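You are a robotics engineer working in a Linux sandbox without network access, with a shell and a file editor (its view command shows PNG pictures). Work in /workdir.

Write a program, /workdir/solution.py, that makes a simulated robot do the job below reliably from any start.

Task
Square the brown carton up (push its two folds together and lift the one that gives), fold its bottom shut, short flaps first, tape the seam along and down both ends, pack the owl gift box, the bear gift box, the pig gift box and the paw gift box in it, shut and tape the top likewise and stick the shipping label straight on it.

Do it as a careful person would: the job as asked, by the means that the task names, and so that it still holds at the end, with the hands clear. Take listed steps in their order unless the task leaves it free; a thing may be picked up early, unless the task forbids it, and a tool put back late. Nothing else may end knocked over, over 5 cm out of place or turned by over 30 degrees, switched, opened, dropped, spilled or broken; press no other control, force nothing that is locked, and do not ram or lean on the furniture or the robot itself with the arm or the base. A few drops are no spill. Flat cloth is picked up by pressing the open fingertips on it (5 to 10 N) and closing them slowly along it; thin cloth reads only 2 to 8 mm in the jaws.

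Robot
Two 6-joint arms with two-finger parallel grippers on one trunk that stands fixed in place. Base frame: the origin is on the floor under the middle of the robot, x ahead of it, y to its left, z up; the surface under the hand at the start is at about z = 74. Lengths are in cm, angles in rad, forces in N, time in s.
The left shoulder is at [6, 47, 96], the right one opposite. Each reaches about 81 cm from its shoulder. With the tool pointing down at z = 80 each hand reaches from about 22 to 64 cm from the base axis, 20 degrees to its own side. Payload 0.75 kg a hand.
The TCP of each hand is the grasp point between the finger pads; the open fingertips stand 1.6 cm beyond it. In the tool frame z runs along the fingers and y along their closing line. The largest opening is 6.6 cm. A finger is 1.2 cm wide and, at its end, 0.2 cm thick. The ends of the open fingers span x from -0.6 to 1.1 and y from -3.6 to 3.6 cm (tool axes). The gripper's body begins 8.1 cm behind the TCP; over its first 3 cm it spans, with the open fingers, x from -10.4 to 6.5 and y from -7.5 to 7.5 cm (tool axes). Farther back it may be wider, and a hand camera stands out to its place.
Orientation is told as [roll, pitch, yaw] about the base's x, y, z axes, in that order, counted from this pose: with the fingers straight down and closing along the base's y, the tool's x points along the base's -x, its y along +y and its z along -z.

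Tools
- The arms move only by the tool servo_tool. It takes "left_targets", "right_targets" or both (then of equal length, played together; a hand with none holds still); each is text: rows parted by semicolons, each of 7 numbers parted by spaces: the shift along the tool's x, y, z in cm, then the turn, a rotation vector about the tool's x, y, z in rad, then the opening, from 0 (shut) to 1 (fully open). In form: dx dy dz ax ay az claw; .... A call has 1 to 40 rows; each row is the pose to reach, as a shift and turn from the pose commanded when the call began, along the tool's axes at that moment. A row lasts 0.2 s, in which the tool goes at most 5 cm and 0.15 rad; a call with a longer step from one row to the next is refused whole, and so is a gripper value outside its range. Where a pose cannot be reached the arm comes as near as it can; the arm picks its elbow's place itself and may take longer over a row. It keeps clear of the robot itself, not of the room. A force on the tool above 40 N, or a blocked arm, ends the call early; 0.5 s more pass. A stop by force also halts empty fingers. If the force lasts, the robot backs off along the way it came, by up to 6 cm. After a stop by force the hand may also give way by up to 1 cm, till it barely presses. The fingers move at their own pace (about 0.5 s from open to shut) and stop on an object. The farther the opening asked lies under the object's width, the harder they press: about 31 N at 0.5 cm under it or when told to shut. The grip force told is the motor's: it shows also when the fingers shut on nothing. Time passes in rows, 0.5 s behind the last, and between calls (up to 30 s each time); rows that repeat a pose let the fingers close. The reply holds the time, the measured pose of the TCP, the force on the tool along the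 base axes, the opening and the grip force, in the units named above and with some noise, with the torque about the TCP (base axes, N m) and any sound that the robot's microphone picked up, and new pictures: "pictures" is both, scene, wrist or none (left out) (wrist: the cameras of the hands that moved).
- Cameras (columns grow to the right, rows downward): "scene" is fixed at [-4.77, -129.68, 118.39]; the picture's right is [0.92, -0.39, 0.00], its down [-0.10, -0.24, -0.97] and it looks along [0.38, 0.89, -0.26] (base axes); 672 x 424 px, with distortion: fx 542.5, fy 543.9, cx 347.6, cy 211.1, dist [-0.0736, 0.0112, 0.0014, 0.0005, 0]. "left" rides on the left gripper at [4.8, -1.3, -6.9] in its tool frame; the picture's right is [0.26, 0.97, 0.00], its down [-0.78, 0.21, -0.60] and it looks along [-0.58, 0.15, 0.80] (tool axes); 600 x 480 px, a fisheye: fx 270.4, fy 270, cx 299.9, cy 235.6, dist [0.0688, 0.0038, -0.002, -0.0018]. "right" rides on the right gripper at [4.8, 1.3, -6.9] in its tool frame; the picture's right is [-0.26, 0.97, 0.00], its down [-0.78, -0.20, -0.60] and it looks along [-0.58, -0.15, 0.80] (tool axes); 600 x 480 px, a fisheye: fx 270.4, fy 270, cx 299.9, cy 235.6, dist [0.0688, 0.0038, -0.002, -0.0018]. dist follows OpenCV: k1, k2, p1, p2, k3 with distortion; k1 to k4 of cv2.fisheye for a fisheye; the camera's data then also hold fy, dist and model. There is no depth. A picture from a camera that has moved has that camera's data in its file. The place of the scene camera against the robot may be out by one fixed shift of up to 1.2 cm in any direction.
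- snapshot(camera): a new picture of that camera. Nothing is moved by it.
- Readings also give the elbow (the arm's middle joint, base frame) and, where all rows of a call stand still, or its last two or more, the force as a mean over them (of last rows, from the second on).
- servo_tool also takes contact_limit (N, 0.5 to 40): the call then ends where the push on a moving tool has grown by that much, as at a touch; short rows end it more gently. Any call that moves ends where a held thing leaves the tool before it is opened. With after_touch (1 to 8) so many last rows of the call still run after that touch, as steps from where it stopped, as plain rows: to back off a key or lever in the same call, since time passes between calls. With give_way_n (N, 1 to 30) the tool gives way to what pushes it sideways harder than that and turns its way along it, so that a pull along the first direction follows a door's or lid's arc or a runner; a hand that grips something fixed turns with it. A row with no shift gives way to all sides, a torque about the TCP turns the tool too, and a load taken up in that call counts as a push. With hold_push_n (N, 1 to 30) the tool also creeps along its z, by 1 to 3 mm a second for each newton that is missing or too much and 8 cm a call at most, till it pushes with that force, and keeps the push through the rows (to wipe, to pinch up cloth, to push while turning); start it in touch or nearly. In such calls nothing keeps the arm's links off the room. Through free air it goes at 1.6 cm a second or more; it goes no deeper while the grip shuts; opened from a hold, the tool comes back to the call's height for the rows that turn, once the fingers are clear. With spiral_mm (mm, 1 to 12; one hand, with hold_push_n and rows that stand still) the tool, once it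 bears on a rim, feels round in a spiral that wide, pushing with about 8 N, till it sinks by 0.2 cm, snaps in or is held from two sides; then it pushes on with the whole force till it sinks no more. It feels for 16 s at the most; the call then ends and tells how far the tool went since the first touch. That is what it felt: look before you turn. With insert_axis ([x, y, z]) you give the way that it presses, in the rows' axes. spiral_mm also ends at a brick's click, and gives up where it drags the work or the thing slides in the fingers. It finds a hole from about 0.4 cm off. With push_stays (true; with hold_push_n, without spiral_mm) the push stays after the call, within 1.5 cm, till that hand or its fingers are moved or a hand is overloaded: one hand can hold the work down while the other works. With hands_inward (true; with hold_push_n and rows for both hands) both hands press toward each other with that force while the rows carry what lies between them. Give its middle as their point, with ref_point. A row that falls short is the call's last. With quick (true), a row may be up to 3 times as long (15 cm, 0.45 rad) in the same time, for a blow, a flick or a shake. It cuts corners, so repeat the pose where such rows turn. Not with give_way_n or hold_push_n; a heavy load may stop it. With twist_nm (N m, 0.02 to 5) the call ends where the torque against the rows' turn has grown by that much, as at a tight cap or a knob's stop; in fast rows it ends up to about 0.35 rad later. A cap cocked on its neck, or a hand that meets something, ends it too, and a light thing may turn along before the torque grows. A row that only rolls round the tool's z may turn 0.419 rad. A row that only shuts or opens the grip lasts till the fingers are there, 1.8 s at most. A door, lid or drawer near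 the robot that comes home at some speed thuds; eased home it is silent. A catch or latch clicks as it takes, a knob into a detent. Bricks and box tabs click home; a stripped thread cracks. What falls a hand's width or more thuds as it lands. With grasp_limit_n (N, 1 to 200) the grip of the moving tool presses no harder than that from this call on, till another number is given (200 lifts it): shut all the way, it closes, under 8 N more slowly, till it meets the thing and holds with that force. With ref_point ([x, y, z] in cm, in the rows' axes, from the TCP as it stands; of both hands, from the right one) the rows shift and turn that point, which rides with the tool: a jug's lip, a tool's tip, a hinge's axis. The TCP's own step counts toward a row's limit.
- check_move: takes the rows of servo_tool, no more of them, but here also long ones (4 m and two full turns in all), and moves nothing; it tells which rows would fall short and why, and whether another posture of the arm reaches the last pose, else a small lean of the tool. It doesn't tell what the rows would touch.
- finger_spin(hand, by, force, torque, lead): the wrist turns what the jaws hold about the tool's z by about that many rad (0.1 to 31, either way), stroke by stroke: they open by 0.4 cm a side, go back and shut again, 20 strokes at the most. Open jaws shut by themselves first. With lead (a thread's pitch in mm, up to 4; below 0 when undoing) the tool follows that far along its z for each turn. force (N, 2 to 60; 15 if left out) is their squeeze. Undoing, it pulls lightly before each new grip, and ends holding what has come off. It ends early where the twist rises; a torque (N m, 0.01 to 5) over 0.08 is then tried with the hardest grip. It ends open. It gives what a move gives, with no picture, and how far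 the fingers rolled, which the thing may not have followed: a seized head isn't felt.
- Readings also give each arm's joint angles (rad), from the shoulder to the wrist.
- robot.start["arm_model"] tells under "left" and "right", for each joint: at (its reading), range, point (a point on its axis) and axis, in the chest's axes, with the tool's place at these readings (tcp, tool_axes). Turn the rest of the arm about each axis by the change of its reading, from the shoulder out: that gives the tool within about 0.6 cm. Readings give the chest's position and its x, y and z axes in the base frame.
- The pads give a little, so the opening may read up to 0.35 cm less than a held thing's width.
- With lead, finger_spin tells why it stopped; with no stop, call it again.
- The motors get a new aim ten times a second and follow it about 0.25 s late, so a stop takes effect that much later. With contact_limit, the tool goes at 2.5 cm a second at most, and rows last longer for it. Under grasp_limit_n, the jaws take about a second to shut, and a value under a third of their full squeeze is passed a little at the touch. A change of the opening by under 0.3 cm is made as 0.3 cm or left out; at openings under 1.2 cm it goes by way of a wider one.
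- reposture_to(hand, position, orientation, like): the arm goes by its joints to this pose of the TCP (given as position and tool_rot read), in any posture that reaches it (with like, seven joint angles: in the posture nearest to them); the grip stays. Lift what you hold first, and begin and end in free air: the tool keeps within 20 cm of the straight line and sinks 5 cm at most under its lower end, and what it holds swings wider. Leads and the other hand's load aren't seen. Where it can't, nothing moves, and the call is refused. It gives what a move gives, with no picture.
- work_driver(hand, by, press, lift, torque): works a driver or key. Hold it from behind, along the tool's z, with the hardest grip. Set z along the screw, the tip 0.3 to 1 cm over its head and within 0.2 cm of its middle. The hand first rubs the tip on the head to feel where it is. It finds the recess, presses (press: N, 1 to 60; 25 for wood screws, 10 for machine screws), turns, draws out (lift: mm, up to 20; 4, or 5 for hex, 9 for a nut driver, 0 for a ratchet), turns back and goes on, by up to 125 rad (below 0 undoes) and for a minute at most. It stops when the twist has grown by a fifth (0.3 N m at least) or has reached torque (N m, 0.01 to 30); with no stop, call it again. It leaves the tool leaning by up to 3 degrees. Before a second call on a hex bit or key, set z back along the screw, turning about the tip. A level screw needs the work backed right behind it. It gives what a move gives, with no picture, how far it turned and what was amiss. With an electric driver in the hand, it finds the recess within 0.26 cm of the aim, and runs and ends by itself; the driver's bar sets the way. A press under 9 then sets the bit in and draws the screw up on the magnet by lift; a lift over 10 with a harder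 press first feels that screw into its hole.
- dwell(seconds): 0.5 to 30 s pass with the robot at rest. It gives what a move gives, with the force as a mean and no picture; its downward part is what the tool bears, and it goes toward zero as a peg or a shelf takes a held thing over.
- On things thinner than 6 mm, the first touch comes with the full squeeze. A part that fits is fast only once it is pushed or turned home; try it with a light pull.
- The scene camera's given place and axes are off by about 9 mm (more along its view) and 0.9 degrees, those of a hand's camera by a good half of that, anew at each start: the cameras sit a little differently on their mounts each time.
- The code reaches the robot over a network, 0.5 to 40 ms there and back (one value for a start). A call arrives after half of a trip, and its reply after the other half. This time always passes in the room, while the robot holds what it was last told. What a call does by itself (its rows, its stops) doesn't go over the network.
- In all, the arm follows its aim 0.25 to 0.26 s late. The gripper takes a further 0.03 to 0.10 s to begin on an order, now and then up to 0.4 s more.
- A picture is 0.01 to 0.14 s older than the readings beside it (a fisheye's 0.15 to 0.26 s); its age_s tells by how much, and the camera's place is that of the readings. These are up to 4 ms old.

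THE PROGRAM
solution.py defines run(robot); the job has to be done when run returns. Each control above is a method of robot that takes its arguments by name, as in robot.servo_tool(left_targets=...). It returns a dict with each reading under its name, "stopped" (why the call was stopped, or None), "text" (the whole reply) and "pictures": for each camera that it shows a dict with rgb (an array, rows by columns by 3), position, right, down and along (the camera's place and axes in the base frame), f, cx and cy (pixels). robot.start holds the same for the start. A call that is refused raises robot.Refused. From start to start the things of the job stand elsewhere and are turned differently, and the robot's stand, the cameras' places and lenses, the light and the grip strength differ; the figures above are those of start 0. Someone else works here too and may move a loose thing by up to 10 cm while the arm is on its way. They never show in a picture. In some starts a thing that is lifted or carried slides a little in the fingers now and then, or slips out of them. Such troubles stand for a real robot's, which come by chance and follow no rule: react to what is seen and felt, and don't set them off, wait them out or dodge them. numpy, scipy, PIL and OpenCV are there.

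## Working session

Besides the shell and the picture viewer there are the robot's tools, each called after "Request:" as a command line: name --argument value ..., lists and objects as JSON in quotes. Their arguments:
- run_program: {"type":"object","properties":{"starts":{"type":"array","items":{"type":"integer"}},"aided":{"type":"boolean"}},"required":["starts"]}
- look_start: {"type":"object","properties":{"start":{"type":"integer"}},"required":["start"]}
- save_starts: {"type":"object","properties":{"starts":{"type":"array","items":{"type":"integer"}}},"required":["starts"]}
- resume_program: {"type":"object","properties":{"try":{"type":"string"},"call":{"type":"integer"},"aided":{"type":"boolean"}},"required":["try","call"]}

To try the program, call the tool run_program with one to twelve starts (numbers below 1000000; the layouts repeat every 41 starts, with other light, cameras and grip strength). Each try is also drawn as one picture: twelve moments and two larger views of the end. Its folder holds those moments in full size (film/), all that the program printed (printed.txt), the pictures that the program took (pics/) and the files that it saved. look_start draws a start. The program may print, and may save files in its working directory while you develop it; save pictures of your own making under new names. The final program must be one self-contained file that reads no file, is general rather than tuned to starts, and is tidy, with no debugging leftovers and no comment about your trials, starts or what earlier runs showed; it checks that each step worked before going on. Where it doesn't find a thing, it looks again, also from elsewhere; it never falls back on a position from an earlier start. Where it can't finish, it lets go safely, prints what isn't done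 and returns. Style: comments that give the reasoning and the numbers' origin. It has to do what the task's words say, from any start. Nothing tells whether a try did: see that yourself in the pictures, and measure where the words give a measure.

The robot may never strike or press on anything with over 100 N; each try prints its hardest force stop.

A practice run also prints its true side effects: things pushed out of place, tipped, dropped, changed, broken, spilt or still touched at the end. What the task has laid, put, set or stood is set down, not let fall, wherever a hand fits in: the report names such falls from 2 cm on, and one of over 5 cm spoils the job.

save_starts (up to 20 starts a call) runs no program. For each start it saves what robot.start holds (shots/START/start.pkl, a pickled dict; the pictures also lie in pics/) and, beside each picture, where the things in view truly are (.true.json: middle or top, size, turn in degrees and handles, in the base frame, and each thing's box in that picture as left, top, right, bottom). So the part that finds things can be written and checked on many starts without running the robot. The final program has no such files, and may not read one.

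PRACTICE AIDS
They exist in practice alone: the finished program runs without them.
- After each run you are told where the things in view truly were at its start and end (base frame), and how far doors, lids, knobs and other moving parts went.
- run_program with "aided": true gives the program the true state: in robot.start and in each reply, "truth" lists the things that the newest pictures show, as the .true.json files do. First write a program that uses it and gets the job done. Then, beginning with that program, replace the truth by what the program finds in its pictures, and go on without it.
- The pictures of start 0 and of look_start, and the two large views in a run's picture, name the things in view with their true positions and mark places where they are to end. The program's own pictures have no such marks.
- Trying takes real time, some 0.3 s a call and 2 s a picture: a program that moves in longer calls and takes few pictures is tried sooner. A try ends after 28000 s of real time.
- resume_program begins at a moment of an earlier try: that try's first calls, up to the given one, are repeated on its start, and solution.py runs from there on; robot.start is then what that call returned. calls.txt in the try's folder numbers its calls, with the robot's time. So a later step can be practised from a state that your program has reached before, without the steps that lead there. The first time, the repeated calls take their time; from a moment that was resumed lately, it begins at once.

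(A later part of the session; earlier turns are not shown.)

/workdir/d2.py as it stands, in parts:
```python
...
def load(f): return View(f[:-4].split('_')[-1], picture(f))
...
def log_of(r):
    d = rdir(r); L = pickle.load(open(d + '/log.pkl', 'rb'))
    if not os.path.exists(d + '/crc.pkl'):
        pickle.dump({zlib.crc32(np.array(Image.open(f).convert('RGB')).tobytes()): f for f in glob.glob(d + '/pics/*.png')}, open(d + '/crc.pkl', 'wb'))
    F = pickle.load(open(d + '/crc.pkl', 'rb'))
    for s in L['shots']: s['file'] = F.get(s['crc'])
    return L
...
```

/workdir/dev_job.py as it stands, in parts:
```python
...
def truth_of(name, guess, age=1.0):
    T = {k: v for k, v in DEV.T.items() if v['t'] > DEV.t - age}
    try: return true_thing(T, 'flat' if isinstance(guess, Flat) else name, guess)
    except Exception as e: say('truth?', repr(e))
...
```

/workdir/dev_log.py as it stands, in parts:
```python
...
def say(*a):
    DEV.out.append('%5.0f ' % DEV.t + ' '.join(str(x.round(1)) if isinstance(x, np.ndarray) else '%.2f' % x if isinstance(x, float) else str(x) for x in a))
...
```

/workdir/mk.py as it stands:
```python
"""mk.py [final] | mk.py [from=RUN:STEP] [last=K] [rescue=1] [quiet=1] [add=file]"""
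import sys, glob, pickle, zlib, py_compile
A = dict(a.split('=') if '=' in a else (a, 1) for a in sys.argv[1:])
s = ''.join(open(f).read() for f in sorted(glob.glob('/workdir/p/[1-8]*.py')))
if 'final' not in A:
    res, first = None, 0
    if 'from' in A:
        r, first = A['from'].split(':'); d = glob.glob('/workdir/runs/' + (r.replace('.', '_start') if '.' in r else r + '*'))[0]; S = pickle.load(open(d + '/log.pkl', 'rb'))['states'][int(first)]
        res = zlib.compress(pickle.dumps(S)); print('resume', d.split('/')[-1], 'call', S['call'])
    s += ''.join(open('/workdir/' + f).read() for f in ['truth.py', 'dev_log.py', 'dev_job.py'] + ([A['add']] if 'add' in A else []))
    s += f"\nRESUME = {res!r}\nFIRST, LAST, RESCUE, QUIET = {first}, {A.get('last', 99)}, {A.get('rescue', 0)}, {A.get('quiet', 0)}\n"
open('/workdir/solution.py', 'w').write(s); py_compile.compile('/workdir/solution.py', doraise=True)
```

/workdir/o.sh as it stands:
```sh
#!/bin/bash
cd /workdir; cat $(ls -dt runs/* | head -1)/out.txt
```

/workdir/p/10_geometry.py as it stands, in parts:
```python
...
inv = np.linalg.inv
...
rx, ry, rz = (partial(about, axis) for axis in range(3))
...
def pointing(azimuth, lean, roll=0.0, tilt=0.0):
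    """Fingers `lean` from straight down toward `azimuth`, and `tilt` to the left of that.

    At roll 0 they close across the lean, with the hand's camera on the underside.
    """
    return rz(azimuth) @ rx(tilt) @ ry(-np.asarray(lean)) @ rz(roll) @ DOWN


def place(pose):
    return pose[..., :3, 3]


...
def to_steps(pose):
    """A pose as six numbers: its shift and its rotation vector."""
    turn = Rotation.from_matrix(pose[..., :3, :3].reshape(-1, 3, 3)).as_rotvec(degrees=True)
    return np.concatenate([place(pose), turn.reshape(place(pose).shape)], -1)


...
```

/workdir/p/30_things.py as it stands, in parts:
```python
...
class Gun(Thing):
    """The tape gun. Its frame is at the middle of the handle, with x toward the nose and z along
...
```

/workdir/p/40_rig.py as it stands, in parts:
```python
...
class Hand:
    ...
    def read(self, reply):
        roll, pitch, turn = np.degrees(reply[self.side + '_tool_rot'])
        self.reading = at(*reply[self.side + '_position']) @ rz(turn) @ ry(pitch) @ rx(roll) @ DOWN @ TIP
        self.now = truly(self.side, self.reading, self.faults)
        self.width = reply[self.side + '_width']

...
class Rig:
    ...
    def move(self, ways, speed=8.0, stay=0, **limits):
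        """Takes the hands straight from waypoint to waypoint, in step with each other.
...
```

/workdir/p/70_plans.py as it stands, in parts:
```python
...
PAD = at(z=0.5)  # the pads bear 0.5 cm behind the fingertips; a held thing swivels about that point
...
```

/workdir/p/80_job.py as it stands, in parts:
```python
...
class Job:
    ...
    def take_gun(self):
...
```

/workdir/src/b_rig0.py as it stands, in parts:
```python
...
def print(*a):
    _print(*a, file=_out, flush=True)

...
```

View /workdir/tmp/a.png

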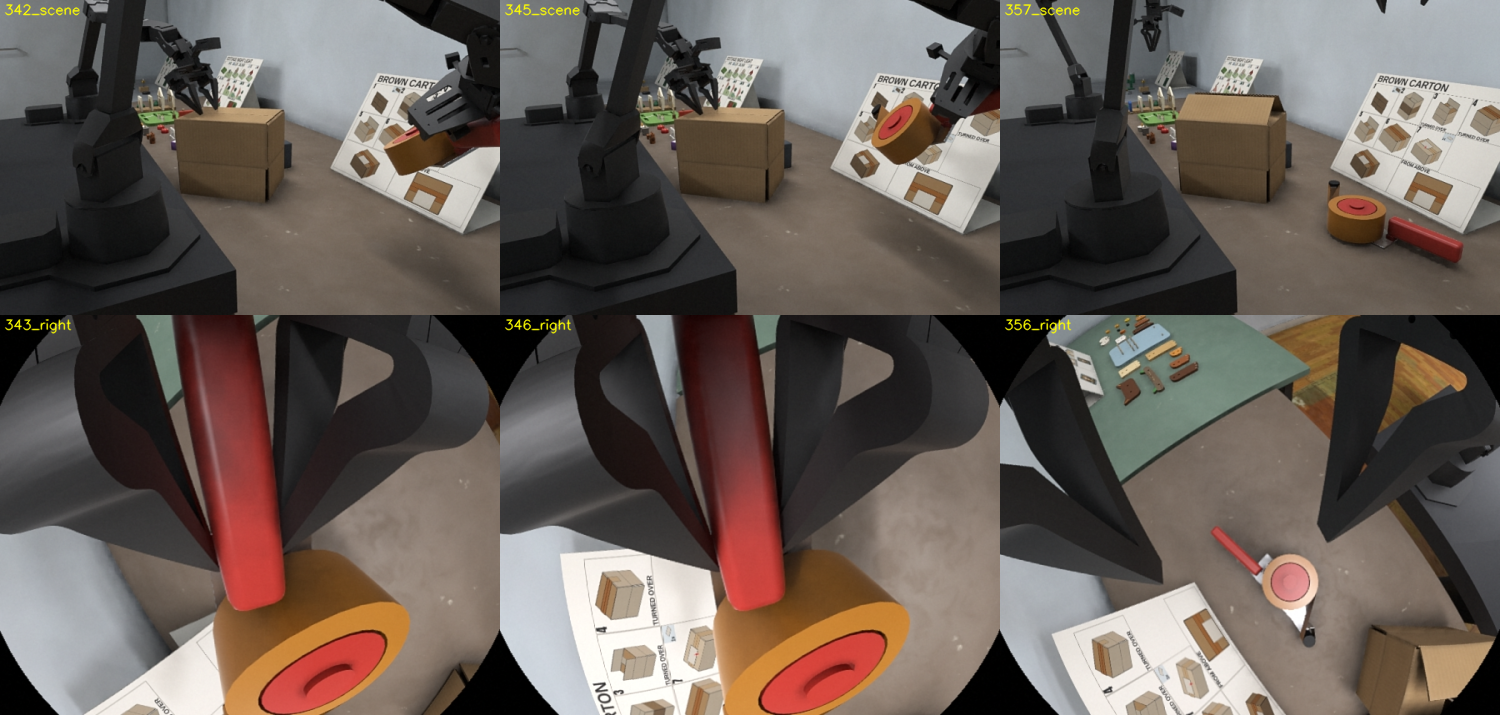

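```bash
cd /workdir && cat > tmp/x1.py <<'E'

def tape1(self):
    rig = self.rig; h = rig.right
    self.take_gun()
    def tell1(k):
        rig.robot.snapshot(camera='right'); tr = truth_of('gun', Gun(h.now @ inv(h.load.grip)), .3)
        say(k, place(h.now).round(), h.now[2, :3], h.width, *([to_steps(inv(tr.pose) @ h.now @ inv(PAD) @ inv(pointing(0, 43, 180)))] if tr else []))
    tell1(0); a = h.aim
    for k in (30, 60, 70, 80, 90, 100, 60, 0):
        rig.move({RIGHT: [a @ rz(-k)]}, 18); tell1(k)
    raise SystemError('enough')
Job.tape = tape1
E
python3 mk.py from=083.26:7 last=7 add=tmp/x1.py; cat dev_job.py; grep -n "STOP" -B4 -A2 runs/083_start7/out.txt runs/083_start26/out.txt | cut -c1-190 | head -30
```

```text
resume 083_start26 call 265


# ======== DEV: truth comparison, resume ========
DEV.n = 0
class Proxy:
    def __init__(s, robot): s.robot, s.start, s.Refused = robot, robot.start, robot.Refused
    def __getattr__(s, k):
        def call(**kw):
            r = getattr(s.robot, k)(**kw); DEV.n += 1
            if k == 'snapshot': note(r)
            return r
        return call
def truth_of(name, guess, age=1.0):
    T = {k: v for k, v in DEV.T.items() if v['t'] > DEV.t - age}
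    try: return true_thing(T, 'flat' if isinstance(guess, Flat) else name, guess)
    except Exception as e: say('truth?', repr(e))
def off(th, tr):
    if tr is None: return '(no truth) at', np.r_[place(th.pose), yaw(th.pose)]
    per = 90 if isinstance(th, Gift) and th.half[0] == th.half[1] else th.PERIOD
    r = ['err', np.r_[place(th.pose) - place(tr.pose), wrap(yaw(th.pose) - yaw(tr.pose), per)]]
    if isinstance(th, Carton): r += [np.r_[th.skew - tr.skew, th.flaps - tr.flaps].round().astype(int), 'true', np.r_[place(tr.pose), yaw(tr.pose)], np.r_[tr.skew, tr.flaps].round().astype(int)]
    return r
_view, _tried, _glance, _grip_on, _survey, _approach, _grip, _press = Eyes.view, Eyes.tried, Eyes.glance, Eyes.grip_on, Eyes.survey, Job.approach, Rig.grip, Rig.press
def view(self, camera, reply=None):
    v = _view(self, camera, reply); v.arms = np.vstack([h.bulk() for h in self.rig.hands.values()]); v.crc = zlib.crc32(np.ascontiguousarray(v.rgb).tobytes()); DEV.views = getattr(DEV, 'views', [])[-5:] + [v]; return v
def tried(self, *a, **k):
    g = _tried(self, *a, **k); DEV.merits = getattr(DEV, 'merits', []) + [g.merit]; DEV.tried = (getattr(DEV, 'tried', []) + [g.thing])[-len(DEV.merits):]; return g
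def record(self, kind, name, cameras, before, after, **more):
    tr = truth_of(name, after)
    DEV.looks.append(dict(kind=kind, name=name, t=DEV.t, before=freeze(before), after=freeze(after), true=freeze(tr), views=[(v.camera, v.crc, v.pose) for v in DEV.views[-len(cameras):]],
        arms=np.vstack([h.bulk() for h in self.rig.hands.values()]), others=[tuple(b) for b in self.scene.blocks(name)], casts=self.casts, **more))
    return tr
def glance(self, name, *cameras, **k):
    before, DEV.merits = self.scene.things[name], []
    ok = _glance(self, name, *cameras, **k); th = self.scene.things[name]
    tr = record(self, 'glance', name, cameras, before, th, or_else=[freeze(x) for x in k.get('or_else', ())])
    bad = tr is not None and (not ok or apart(th.pose, tr.pose)[0] > .7 or isinstance(th, Carton) and np.abs(np.r_[th.flaps - tr.flaps, 3 * (th.skew - tr.skew)]).max() > 11)
    if bad or not ok or not QUIET or isinstance(th, Carton) and (not near(before.pose, th.pose, 1.5, 4) or np.abs(before.flaps - th.flaps).max() > 8):
        say('#%d' % (len(DEV.looks) - 1), 'BAD' if bad else 'see' if ok else 'MISS', name, ''.join(c[0] for c in cameras), max([m for m, t in zip(DEV.merits, DEV.tried) if t is th] or DEV.merits[:1]), *off(th, tr))
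    if bad and RESCUE: self.scene.things[name] = tr; return True
    return ok
def grip_on(self, side, name, thing, *cameras, **k):
    grip = self.rig.hands[side].load.grip; DEV.merits = []; g = _grip_on(self, side, name, thing, *cameras, **k); tip = self.rig.hands[side].now; th = thing.but(pose=tip @ inv(g))
    tr = record(self, 'grip', name, cameras, thing.but(pose=tip @ inv(grip)), th, tip=tip)
    if name == 'gun' or not QUIET or not near(g, grip, .5, 4) or max(DEV.merits) < .7:
        say('#%d grip' % (len(DEV.looks) - 1), name, max(DEV.merits), to_steps(inv(g) @ grip), *(('roller err', place(th.pose @ at(*Gun.ROLLER)) - place(tr.pose @ at(*Gun.ROLLER))) if tr and name == 'gun' else ()))
    return g
def survey(self):
    _survey(self)
    say('faults', *[h.faults for h in self.rig.hands.values()]); say(*[x for k, th in self.scene.things.items() for x in (k, off(th, truth_of(k, th, 999))[1])])
_calibrate = Eyes.calibrate
def calibrate(self):
    DEV.states['cal'] = dict(things={k: freeze(v) for k, v in self.scene.things.items()}, views=[(v.camera, v.crc, v.reading, v.arms) for v in self.views], T=DEV.T, casts=self.casts); _calibrate(self)
Eyes.calibrate = calibrate
def approach(self, *a, **k):
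    plans = _approach(self, *a, **k)
    for p in plans:
        if p.room < (.5 if QUIET else 1): say('  ', tell(p))
    return plans
def grip(self, side, claw, *a):
    w = _grip(self, side, claw, *a)
    if claw == 0 and not QUIET: say('  width', w, 'miss', self.hands[side].miss)
    return w
def press(self, side, pose, *a):
    f = _press(self, side, pose, *a)
    if not QUIET or apart(f, pose)[0] > .6: say('  press', side, place(f) - place(pose))
    return f
Eyes.view, Eyes.tried, Eyes.glance, Eyes.grip_on, Eyes.survey, Job.approach, Rig.grip, Rig.press = view, tried, glance, grip_on, survey, approach, grip, press
def freeze(x): return (type(x).__name__, {k: v for k, v in vars(x).items() if k != 'parts'}) if isinstance(x, Thing) else x
def thaw(x):
    if not isinstance(x, tuple): return x
    if x[0] == 'Gift': return Gift(x[1]['pose'], 2 * x[1]['half'])
    t = object.__new__(globals()[x[0]]); vars(t).update(x[1]); return t
KEPT = ('squaring', 'taping', 'packing', 'packer', 'needed')
def save(job):
    return dict(call=DEV.n, t=DEV.t, things={k: freeze(v) for k, v in job.things.items()}, map=(job.scene.edge, job.scene.bare), eyes=(dict(job.eyes.mounts), job.eyes.casts), job={k: freeze(getattr(job, k)) for k in KEPT},
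        hands={s: {k: v for k, v in vars(h).items() if k != 'load'} for s, h in job.rig.hands.items()})
def restore(job, S):
    DEV.n = S['call']; job.things.update({k: thaw(v) for k, v in S['things'].items()}); job.scene.edge, job.scene.bare = S['map']; job.eyes.mounts, job.eyes.casts = S['eyes']
    for k, v in S['job'].items(): setattr(job, k, thaw(v))
    for s, h in job.rig.hands.items(): vars(h).update(S['hands'][s])
_einit = Eyes.__init__
def einit(self, rig):
    if RESUME: self.rig, self.scene, self.views = rig, rig.scene, []
    else: _einit(self, rig)
Eyes.__init__ = einit
_steps = Job.steps
def steps(job):
    if RESUME: restore(job, pickle.loads(zlib.decompress(RESUME)))
    def wrapped(k, title, step):
        def go():
            DEV.states.setdefault(k, save(job)); say('==', k, title)
            try: step()
            except job.troubles as e: say('TROUBLE', e, '<', ' '.join(f'{f.name}:{f.lineno}' for f in traceback.extract_tb(e.__traceback__)[1:-1])); raise
        return title, go
    return [wrapped(k, *s) for k, s in enumerate(_steps(job)) if FIRST <= k <= LAST]
Job.steps = steps
_run = run
def run(robot): dev_run(Proxy(robot), _run)
def watch(cls, name, fmt=lambda self, r, *a, **k: [r]):
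    f = getattr(cls, name)
    def g(self, *a, **k):
        r = f(self, *a, **k); o = fmt(self, r, *a, **k)
        if o is not None: say(' ', name, *o)
        return r
    setattr(cls, name, g)
watch(Job, 'touch_table', lambda self, r, *a: [r] if abs(r) > .4 else None)
def peek(rig, tag='peek'):
    rig.robot.snapshot(camera='scene'); th = rig.scene.things.get('carton'); tr = truth_of('carton', th if isinstance(th, Carton) else lying(th))
    if tr: say('  ', tag, np.r_[place(tr.pose), yaw(tr.pose)], np.r_[tr.skew, tr.flaps].round().astype(int))
    return tr
watch(Rig, 'wait', lambda self, r, s: peek(self, 'held') and None if s > 5 and not QUIET else None)
watch(Eyes, 'sees_tape', lambda self, r, *a: None if r else [r, a])
_let_go = Job.let_go
def let_go(self):
    try: _let_go(self)
    except Exception as e: say('LET GO', repr(e), '<', ' '.join(f'{f.name}:{f.lineno}' for f in traceback.extract_tb(e.__traceback__)[1:-1])); raise
Job.let_go = let_go
runs/083_start7/out.txt-15-  510 == 7 tape the bottom
runs/083_start7/out.txt-16-  552 #30 grip gun 0.88 [ -0.3  -0.    0.1   0.4 -13.1  -0. ] roller err [ 0.6  0.2 -0.3]
runs/083_start7/out.txt-17-  560 #31 grip gun 0.97 [ 0.4 -0.  -0.  -0.5 -0.5 -0.5] roller err [ 0.1  0.  -0.1]
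runs/083_start7/out.txt-18-  605 heard snap
runs/083_start7/out.txt:19:  625 STOP stopped in row 39 (right hand): the held thing left the tool; the commanded pose is now the measured one
runs/083_start7/out.txt-20-  625 heard thud
runs/083_start7/out.txt-21-  625 TROUBLE stopped in row 39 (right hand): the held thing left the tool; the commanded pose is now the measured one < tape:2231 put_gun_back:2190 travel:789 gli
--
runs/083_start26/out.txt-12-  365 == 4 stand it up
runs/083_start26/out.txt-13-  394 == 5 fold the short bottom flaps
runs/083_start26/out.txt-14-  416    bend/l -0.5 rail-0x22x8@9 lean=8 tilt=-15 roll=-180 y=-2
runs/083_start26/out.txt-15-  416    bend/r 0.2 finger-0x16x18@10 lean=0 tilt=0 roll=135 y=0
runs/083_start26/out.txt:16:  422 STOP stopped in row 25 (left hand): the force on the tool passed its limit at 42 N (the readings are from after the stop); the commanded pose is now the me
runs/083_start26/out.txt-17-  422 TROUBLE stopped in row 25 (left hand): the force on the tool passed its limit at 42 N (the readings are from after the stop); the commanded pose is now the 
runs/083_start26/out.txt-18-  431 == 5 fold the short bottom flaps
--
runs/083_start26/out.txt-25-  533 == 6 fold the long bottom flaps
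runs/083_start26/out.txt-26-  579 == 7 tape the bottom
runs/083_start26/out.txt-27-  597 #30 BAD gun rs 1.31 err [-0.7 -0.4  0.   0.3]
runs/083_start26/out.txt-28-  622 #33 grip gun 0.74 [ -0.3  -0.    0.1  -0.6 -15.5   0.1] roller err [-0.6 -0.4 -0.1]
runs/083_start26/out.txt:29:  628 STOP stopped in row 23 (right hand): the held thing left the tool; the commanded pose is now the measured one
runs/083_start26/out.txt-30-  628 heard thud
runs/083_start26/out.txt-31-  628 TROUBLE stopped in row 23 (right hand): the held thing left the tool; the commanded pose is now the measured one < tape:2208 travel:789 glide:746 move:740 s
```

Request:
resume_program --try "083_start26" --call 265 --aided true

```text
start 26: the program ran to its end; ended at 617 s after 30 calls; force stops 0; side effects: pk gun is still touched; picture: runs/085_start26/film.png
truly, at the start (base frame, cm): owl gift box middle [38.1, 4.4, 76.1], turned -123.0 degrees; brown carton inside top [32.0, -28.0, 82.3], turned -90.0 degrees; bear gift box middle [25.8, 10.2, 75.6], turned 73.0 degrees; pig gift box middle [53.4, -15.1, 75.7], turned -13.0 degrees; paw gift box middle [24.7, -1.7, 75.4], turned 66.0 degrees; shipping label middle [48.5, -3.5, 81.5], turned -90.0 degrees; cottage roof middle [46.0, 50.5, 78.3], turned -90.0 degrees; picket fence middle [34.5, 37.5, 75.9], turned -90.0 degrees; brown carton back wall middle [36.5, -44.0, 75.1], turned to 178.0 degrees (shut 90.0, open 0.0); picket fence middle [42.0, 36.0, 75.9], turned -90.0 degrees; brown carton back top flap middle [45.6, -44.0, 75.1], turned to 0.0 degrees (shut 90.0, open 0.0); brown carton right wall middle [36.5, -47.0, 74.5], turned to 2.0 degrees (shut 90.0, open 0.0); brown carton right top flap middle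 [45.2, -47.0, 74.5], turned to -0.0 degrees (shut 90.0, open 0.0); brown carton back bottom flap middle [27.4, -44.0, 75.1], turned to 0.0 degrees (shut 90.0, open 0.0); brown carton right bottom flap middle [27.8, -47.0, 74.5], turned to -0.0 degrees (shut 90.0, open 0.0); little owl middle [26.5, 36.0, 75.9], turned -90.0 degrees
truly, at the end (base frame, cm): brown carton middle [42.1, -8.4, 87.1], turned 136.0 degrees; owl gift box middle [57.9, 26.8, 76.1], turned 21.0 degrees; bear gift box middle [47.8, 22.4, 75.6], turned 81.0 degrees; pig gift box middle [50.0, 32.6, 75.7], turned -119.0 degrees; paw gift box middle [34.0, 24.2, 75.4], turned 41.0 degrees; shipping label middle [48.5, -3.5, 81.5], turned -90.0 degrees; red tape gun middle [38.9, -70.7, 91.7], turned 11.0 degrees; little owl middle [26.5, 36.0, 75.9], turned -90.0 degrees; picket fence middle [34.5, 37.5, 75.9], turned -90.0 degrees; picket fence middle [42.0, 36.0, 75.9], turned -90.0 degrees
truly, parts that move: brown carton back wall turns from 90 (shut) to 0 (open) degrees: 178 at the start, 89.5 to 178 on the way, 89.5 at the end; brown carton back top flap turns from 90 (shut) to 0 (open) degrees: 0 at the start, 0 to 2.2 on the way, 2.2 at the end; brown carton right wall turns from 90 (shut) to 0 (open) degrees: 2 at the start, 2 to 90.5 on the way, 90.5 at the end; brown carton right top flap turns from 90 (shut) to 0 (open) degrees: -0 at the start, -0 to -0 on the way, -0 at the end; brown carton back bottom flap turns from 90 (shut) to 0 (open) degrees: 0 at the start, 0 to 53.3 on the way, 53.3 at the end; brown carton right bottom flap turns from 90 (shut) to 0 (open) degrees: -0 at the start, -0 to 88.2 on the way, 88.2 at the end; brown carton front bottom flap turns from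 90 (shut) to 0 (open) degrees: 53.3 at the start, 53.3 to 53.3 on the way, 53.3 at the end; brown carton left bottom flap turns from 90 (shut) to 0 (open) degrees: 87.8 at the start, 87.8 to 87.8 on the way, 87.8 at the end
```

```bash
cd /workdir && ./o.sh | cut -c1-220 | head -30
```

```text
  579 == 7 tape the bottom
  588 #0 see gun rs 1.26 err [-0.6 -0.2  0.   0.3]
  595 #1 BAD gun rs 1.30 err [-0.7 -0.4  0.   0.4]
  600   width 2.16 miss [ 0.2 -0.2 -0. ]
  605 0 [ 35. -74.  93.] [ 0.7 -0.  -0.7] 2.16 [  4.3  -0.4  -0.2   1.8 -16.   -0.6]
  607 30 [ 35. -74.  93.] [ 0.6  0.3 -0.7] 2.16 [  4.3   0.   -0.2   1.8 -15.7  -0.6]
  608 60 [ 35. -74.  93.] [ 0.3  0.6 -0.7] 2.16 [  4.3   0.4  -0.1   1.  -16.1  -0.8]
  609 70 [ 35. -74.  93.] [ 0.2  0.6 -0.7] 2.16 [  4.4   0.5  -0.1   1.4 -15.9  -0.7]
  610 80 [ 35. -74.  93.] [ 0.1  0.7 -0.7] 2.16 [  4.4   0.6   0.    0.6 -16.2  -0.5]
  611 90 [ 35. -74.  93.] [ 0.   0.7 -0.7] 2.16 [  4.5   0.7   0.1   1.2 -16.2  -0.7]
  612 100 [ 35. -74.  93.] [-0.1  0.7 -0.7] 2.16 [  4.6   0.7   0.2   1.  -16.2  -0.9]
  614 60 [ 35. -74.  93.] [ 0.3  0.6 -0.7] 2.16 [  4.4   0.4  -0.1   1.1 -15.8  -0.4]
  617 0 [ 35. -74.  93.] [ 0.7 -0.  -0.7] 2.16 [  4.4  -0.4  -0.1  -1.4 -16.1   0.1]
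  617 SystemError('enough') < go:2583 tape1:2619
  617 real 35 s, 17 calls, 14 pictures
```

```bash
cd /workdir && export OMP_NUM_THREADS=1 OPENBLAS_NUM_THREADS=1 && cat > tmp/t.py <<'E'
exec(open('d2.py').read())
for r,a,b in (((83,26),599,629),((84,26),598,629),((83,7),615,626)):
    print(r)
    for rep,h in log_of(r)['calls']:
        if a<=rep['t']<=b and (rep['t']<605 or rep['t']>621): print(rep['t'], np.round(rep['right_position']), rep['right_width'], rep['right_finger_force'], rep['right_wrist_force'], rep.get('heard'))
E
python3 tmp/t.py; cat p/30_things.py
```

```text
(83, 26)
600.3 [ 36. -74.  78.] 5.29 0.0 [-0.4, 0.8, 1.9] 
602.0 [ 36. -74.  78.] 2.16 33.2 [-1.0, 1.8, 3.1] 
604.8 [ 35. -73.  94.] 2.16 32.7 [-0.2, -0.4, -6.0] 
621.7 [ 35. -73.  94.] 2.16 32.7 [0.7, -0.2, -5.6] 
628.1 [ 58. -48. 103.] 0.0 23.6 [1.0, -0.7, 0.5] thud
(84, 26)
598.4 [ 36. -74.  78.] 5.29 0.1 [0.0, 1.8, 1.6] 
600.0 [ 36. -74.  78.] 2.16 33.6 [-0.8, 1.4, -0.3] 
601.5 [ 35. -73.  86.] 2.16 33.1 [-0.4, -0.1, -6.2] 
603.1 [ 35. -73.  94.] 2.16 33.7 [0.9, -0.6, -6.6] 
622.4 [ 42. -70.  97.] 2.16 33.0 [-1.0, 3.0, -4.7] 
624.0 [ 48. -66.  99.] 2.16 33.1 [-2.1, 1.5, -4.4] 
625.6 [ 53. -60. 101.] 2.16 32.7 [-2.2, 2.2, -4.8] 
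628.1 [ 57. -52. 103.] 0.0 22.9 [0.8, -0.4, 0.2] thud
(83, 7)
624.9 [ 59. -73. 115.] 0.0 12.1 [1.2, -1.5, -0.2] thud
# ==== The things ==================================================================================
# Their measures were taken from the things themselves.

TABLE = 74.0

# A block is a solid cuboid. Balls whose depth is under `bare` may touch it.
Block = namedtuple('Block', 'pose half bare', defaults=[-1.0])


def gap_to_block(bulk, block):
    out = np.abs(apply(inv(block.pose), bulk[..., :3])) - block.half
    deepest = np.maximum(np.maximum(out[..., 0], out[..., 1]), out[..., 2])
    gaps = norm(np.maximum(out, 0)) + np.minimum(deepest, 0) - bulk[..., 3]
    return np.where(bulk[..., 4] < block.bare, 99, gaps).min(-1)


def worked_on(blocks, bare):
    return [block._replace(bare=bare) for block in blocks]


def filling(half, radius):
    """Balls that line a cuboid from within, its corners included."""
    inner = np.maximum(np.asarray(half) - 0.6 * radius, 0)
    grid = lattice(*(np.linspace(-h, h, int(np.ceil(h / radius / 1.3)) + 1) for h in inner))
    return balls(grid[np.isclose(np.abs(grid), inner).any(1)], radius)


def dashed(corners, step):
    """A closed line through the corners, cut into dashes [n, 2, 3] of about that length."""
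    points = np.vstack([np.linspace(a, b, int(norm(b - a) / step + 0.6) or 1, endpoint=False)
                        for a, b in zip(corners, np.roll(corners, -1, 0))])
    return np.stack([points, np.roll(points, -1, 0)], 1)


def rectangle(pose, x, y, step=0.8):
    return dashed(apply(pose, [(x, y, 0), (-x, y, 0), (-x, -y, 0), (x, -y, 0)]), step)


def circle(centre, radius):
    return dashed(centre + place(rz(np.arange(0, 360, 12)) @ at(radius)), np.inf)


def faces_of(block, step):
    """The rims of a block's six faces."""
    turns = [rx(0), rx(180), rx(90), rx(-90), ry(90), ry(-90)]
    sizes = [np.abs(block.half @ turn[:3, :3]) for turn in turns]
    return [rectangle(block.pose @ turn @ at(z=z), x, y, step) for turn, (x, y, z) in zip(turns, sizes)]


def outline_of(*rims):
    """The dashes of these rims; of two that lie on each other, only one."""
    dashes = np.concatenate(rims)
    middles = dashes.mean(1)
    return dashes[~np.tril(norm(middles[:, None] - middles) < 0.15, -1).any(1)]


class Thing:
    """Something with a pose. Its blocks (`parts`), the edges that can be seen on it (`outline`) and
    the blocks that bear its colour (`painted`) are given in its own frame."""
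    parts = ()
    painted = property(lambda self: self.parts)
    PERIOD = 180  # turned by so much, it looks the same
    CLEAR = 0.8  # about this share of its outline shows as edges in a picture
    WEIGHT, BALANCE, CONTACT = 0.0, 0 * Z, 0 * Z  # where a held thing is heavy, or pushed with

    def __init__(self, pose):
        self.pose = pose

    @property
    def middle(self):
        return place(self.pose @ np.mean([part.pose for part in self.painted], 0))

    def but(self, **changes):
        twin = object.__new__(type(self))
        vars(twin).update(vars(self), **changes)
        return twin

    def blocks(self):
        return [part._replace(pose=self.pose @ part.pose) for part in self.parts]

    def varied(self, change, frame):
        """The thing shifted and turned by six numbers, in the given frame."""
        return self.but(pose=frame @ from_steps(change[:6]) @ inv(frame) @ self.pose)


GIFT_SIZES = {'owl': (9.2, 5.4, 4.2), 'bear': (7.0, 5.0, 3.2),
              'pig': (5.2, 5.2, 3.4), 'paw': (5.2, 5.2, 2.8)}


class Gift(Thing):
    """A gift box. Its frame is at its middle, with z up."""

    def __init__(self, pose, size):
        super().__init__(pose)
        self.half = vec(*size) / 2
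        self.parts = [Block(at(), self.half)]
        self.bulk = filling(self.half, 0.9)
        x, y, z = self.half
        self.outline = outline_of(*faces_of(self.parts[0], 0.7), rectangle(at(z=z), 0.88 * x, 0.88 * y))


class Label(Thing):
    """The label. Its frame is at the middle of the end that overhangs the feeder, with x along it."""
    HALF = vec(5.7, 3.8, 0.05)
    parts, outline = [Block(at(HALF[0]), HALF)], rectangle(at(HALF[0]), *HALF[:2])
    bulk = moved(at(HALF[0]), filling(HALF, 1.0))


class Feeder(Thing):
    """The feeder with the label on it, in the label's frame."""
    HEIGHT, PERIOD = 7.5, 360
    parts = [Block(at(8.7, 0, -3.8), vec(5.4, 5.9, 3.7)), *Label.parts]
    painted, outline = Label.parts, outline_of(Label.outline, *faces_of(parts[0], 1.0))


class Gun(Thing):
    """The tape gun. Its frame is at the middle of the handle, with x toward the nose and z along
    the roll's axis, which is upright while it lies on the table."""
    HEIGHT, WEIGHT, PERIOD, CLEAR = 2.9, 4.0, 360, 0.7
    BALANCE, HUB = vec(11, 1.5, 0), vec(12.7, 2.47, 0)
    CONTACT = ROLLER = vec(23.45, -3.3, 0)
    parts = [Block(at(0.28), vec(6.15, 1.0, 1.45)), Block(at(21, -1), vec(4.0, 3.6, 2.7)),
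             Block(at(*HUB), vec(5.1, 2.7, 2.6)), Block(at(*HUB), vec(2.7, 5.1, 2.6))]
    painted = [parts[0], Block(at(*HUB + 2.7 * Z), vec(2.8, 2.8, 0))]
    outline = outline_of(*faces_of(parts[0], 1.0), circle(HUB + 2.7 * Z, 3.55),
                         circle(HUB + 2.4 * Z, 5.3), circle(HUB - 2.4 * Z, 5.3))
    bulk = np.vstack([balls(lattice((-4.5, -1, 2.5), [0], [0]), 1.9),
                      balls(HUB + place(rz(np.arange(0, 360, 60)) @ at(3)), 3.0),
                      balls([(19.5, -1, 0), (22.5, -2.3, 0), (22.5, 0.5, 0)], 2.7)])


# The carton: half its inner length and width, its walls' height from crease to crease, the length
# of a flap, and the board's thickness.
LENGTH, WIDTH, WALL, FLAP, BOARD = 11.0, 8.0, 10.1, 8.0, 0.35
DEPTH = WALL / 2 + FLAP  # from the middle of a wall to the end of its flap
SHORT, LONG = (0, 1), (2, 3)  # the flaps at +x and -x, and at -y and +y


class Flat(Thing):
    """The carton as it comes. Its frame is on the table under the middle of its lower long wall,
    with x toward the top flaps and y toward the left fold."""
    MIDDLE, HALF = at(0, -WIDTH, 0.6), vec(DEPTH, LENGTH + WIDTH, 0.6)
    ANGLE = 2  # the short walls' slope, by which the right fold stands 0.55 cm off the table
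    parts = [Block(MIDDLE, HALF)]
    bulk = moved(MIDDLE, filling(HALF, 1.0))
    outline = rectangle(MIDDLE @ rx(-1) @ at(z=0.2), *HALF[:2])


class Carton(Thing):
    """The squared carton. Its frame is in the middle of the rim that is worked on, level with the
    long flaps' creases, with x along the seam and z out of the carton.

    `flaps` are the angles of that rim's flaps, 0 when straight and 90 when shut. `floored` says
    that the other end is shut, `skew` by how much the walls are out of square.
    """
    HALVES = WIDTH, WIDTH, LENGTH, LENGTH

    def __init__(self, pose, flaps=(0, 0, 0, 0), floored=False, skew=0.0):
        super().__init__(pose)
        self.flaps, self.floored, self.skew = vec(*flaps), floored, skew

    @property
    def height(self):
        return WALL + (BOARD / 2 if self.floored else FLAP)

    def standing(self, x, y, azimuth):
        return self.but(pose=at(x, y, TABLE + self.height) @ rz(azimuth))

    def with_flaps(self, pair, angle):
        flaps = self.flaps.copy()
        flaps[list(pair)] = angle
        return self.but(flaps=flaps)

    @property
    def creases(self):
        """A frame at the middle of each flap's crease: x points inward, z out of the carton.
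        The short flaps are creased one board lower, so that the long ones can lie on them."""
        ends = rz(vec(180, 0)) @ at(-LENGTH) @ rz(self.skew) @ at(-BOARD / 2, 0, -BOARD)
        sides = rz(vec(90, -90) + self.skew) @ at(-WIDTH) @ rz(-self.skew) @ at(-BOARD / 2)
        return np.concatenate([ends, sides])

    @property
    def parts(self):
        """The four flaps, then the four walls."""
        creases, down = self.creases, self.height / 2
        flaps, walls = creases @ ry(self.flaps) @ at(z=FLAP / 2), creases @ at(z=-down)
        return ([Block(p, vec(BOARD / 2, h, FLAP / 2)) for p, h in zip(flaps, self.HALVES)]
                + [Block(p, vec(BOARD / 2, h, down)) for p, h in zip(walls, self.HALVES)])

    def panels(self, step):
        """The rims of the flaps, which are cut 0.25 cm narrow, and of the walls."""
        rims = []
        for crease, angle, half, low in zip(self.creases, self.flaps, self.HALVES, (BOARD, BOARD, 0, 0)):
            down = self.height / 2 - low
            rims += [rectangle(crease @ ry(angle) @ at(z=FLAP / 2) @ ry(-90), FLAP / 2, half - 0.25, step),
                     rectangle(crease @ at(z=-down) @ ry(-90), down, half + BOARD / 2, step)]
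        return rims

    @property
    def outline(self):
        return np.concatenate(self.panels(1.0))

    def varied(self, change, frame):
        return super().varied(change, frame).but(skew=self.skew + change[6], flaps=self.flaps + change[7:])

    @property
    def bulk(self):
        top = FLAP * max(0, cos(self.flaps).max())
        half = vec(LENGTH + BOARD, WIDTH + BOARD, (top + self.height) / 2)
        return moved(at(z=top - half[2]), filling(half, 2.5))


def raised(flat, angle):
    """The carton as it lies once its short walls have risen so, with its frame at the bottom rim."""
    middle = at(-WALL / 2, -WIDTH * cos(angle), BOARD + WIDTH * sin(angle))
    return Carton(flat.pose @ middle @ rz(-90) @ rx(90), skew=angle - 90)


def flattened(carton):
    """The reverse: how a lying carton would lie if flat, and how far its short walls have risen."""
    if isinstance(carton, Flat):
        return carton, Flat.ANGLE
    angle = 90 + carton.skew
    pose = carton.pose @ inv(raised(Flat(at()), angle).pose)
    return Flat(at(*place(pose)[:2], TABLE) @ rz(yaw(pose))), angle


# ==== The room that is left =======================================================================

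# The robot's own bench, the arms' feet and the post behind them.
FIXED = [Block(at(-2.5, 0, 80.3), vec(20.5, 60, 3)), Block(at(-22, 3, 125), vec(5, 9, 45)),
         Block(at(5, 47, 88), vec(9, 9, 5)), Block(at(5, -47, 88), vec(9, 9, 5))]
TABLE_TOP = Block(at(50, 0, TABLE - 50), vec(200, 200, 50))
MAP_X, MAP_Y = np.arange(10, 95, 0.5), np.arange(-95, 70, 0.5)

# One way of doing a step: the hand and its waypoints, the least clearance on the way, how much is
# wrong with it in all, the balls that it sweeps, and the values of the options that it took.
Plan = namedtuple('Plan', 'side path room cost swept choice')


def least_room(plans):
    return min(plan.room for plan in plans)


class Scene:
    """What is known of the table: the job's things, its near edge, and where else it is bare."""

    def __init__(self):
        self.things = {}
        self.edge = vec(0, 17)  # x = edge[0] * y + edge[1]
        # Distance from the nearest foreign thing. Until the table has been seen it is taken to
        # be covered with them, about 20 cm high.
        self.bare = np.full((len(MAP_X), len(MAP_Y)), -9.0)

    def blocks(self, *left_out):
        return [block for name, thing in self.things.items() if name not in left_out
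                for block in thing.blocks()]

    def without(self, *names, **added):
        scene = Scene()
        scene.edge, scene.bare = self.edge, self.bare
        scene.things = {name: thing for name, thing in self.things.items() if name not in names} | added
        return scene

    def inside_edge(self, points):
        return points[..., 0] - np.polyval(self.edge, points[..., 1])

    def gap_to_foreign(self, bulk):
        """Of foreign things only the ground is known. They are taken to rise from it at 2 in 1,
        which is steeper than the leaflet that leans behind the work."""
        i = np.clip((bulk[..., 0] - MAP_X[0]) * 2, 0, len(MAP_X) - 1).astype(int)
        j = np.clip((bulk[..., 1] - MAP_Y[0]) * 2, 0, len(MAP_Y) - 1).astype(int)
        rise = np.maximum(bulk[..., 2] - TABLE - 2, 0)
        return (0.9 * self.bare[i, j] + 0.45 * rise - bulk[..., 3]).min(-1)

    def gaps(self, bulk, blocks, bare=3.0):
        """Clearances of a set of balls, one for each obstacle, along the last axis."""
        blocks = [TABLE_TOP._replace(bare=bare), *FIXED, *blocks]
        gaps = [self.gap_to_foreign(bulk), *(gap_to_block(bulk, block) for block in blocks)]
        return np.stack(np.broadcast_arrays(*gaps), -1)

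    def ranked(self, side, paths, claw, blocks, choices, cost=0.0, load=NOTHING, beside=NOTHING,
               enough=2.0, count=1):
        """The best few of the paths. Each clearance under `enough` adds to an option's cost.

        `beside` are the other arm's balls. Options are looked at in the order of what their
        joints alone cost, until none that is left can be better.
        """
        joints, span = posture(side, paths)
        jumps = np.abs(np.diff(joints, axis=1)).max((1, 2), initial=0) > 120
        slack = np.where(jumps, -9, joint_room(joints, span).min(1))
        floor = np.ravel(cost) + np.maximum(enough - slack, 0) ** 2
        order, plans = np.argsort(floor), []
        for first in range(0, len(order), 24):
            batch = order[first:first + 24]
            if len(plans) == count and floor[batch[0]] >= plans[-1].cost - 0.3:
                break
            bulk = arm_bulk(side, joints[batch], claw, load)
            these = [b._replace(pose=b.pose[batch]) if b.pose.ndim == 4 else b for b in blocks]
            gaps = np.column_stack([self.gaps(bulk, these).min(1),
                                    gap_to_itself(bulk, load).min(1),
                                    gap_between(bulk, beside).min(1)])
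            costs = floor[batch] + (np.maximum(enough - gaps, 0) ** 2).sum(1)
            plans += [Plan(side, paths[i], min(slack[i], gaps[k].min()), costs[k], bulk[k],
                           SimpleNamespace(**{name: v[i, 0] for name, v in vars(choices).items()}))
                      for k, i in enumerate(batch)]
            plans = sorted(plans, key=lambda plan: plan.cost)[:count]
        return plans

    def best(self, *args, **kwargs):
        return self.ranked(*args, **kwargs)[0]


def tightened(plan, room, enough=2.0):
    """The plan with one more clearance taken into account."""
    return plan._replace(room=min(plan.room, room), cost=plan.cost + max(enough - room, 0) ** 2)


def best_pair(lefts, rights):
    """Of two hands' plans, played together, the pair that goes best. Each arm may be 1 cm from
    where it is read, so they keep 1 cm more from each other than from things."""
    lowest, best = np.inf, None
    for left, right in sorted(itertools.product(lefts, rights), key=lambda pair: pair[0].cost + pair[1].cost):
        if left.cost + right.cost < lowest - 0.2:
            right = tightened(right, gap_between(left.swept, right.swept).min() - 1)
            if left.cost + right.cost < lowest:
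                lowest, best = left.cost + right.cost, (left, right)
    return best
```

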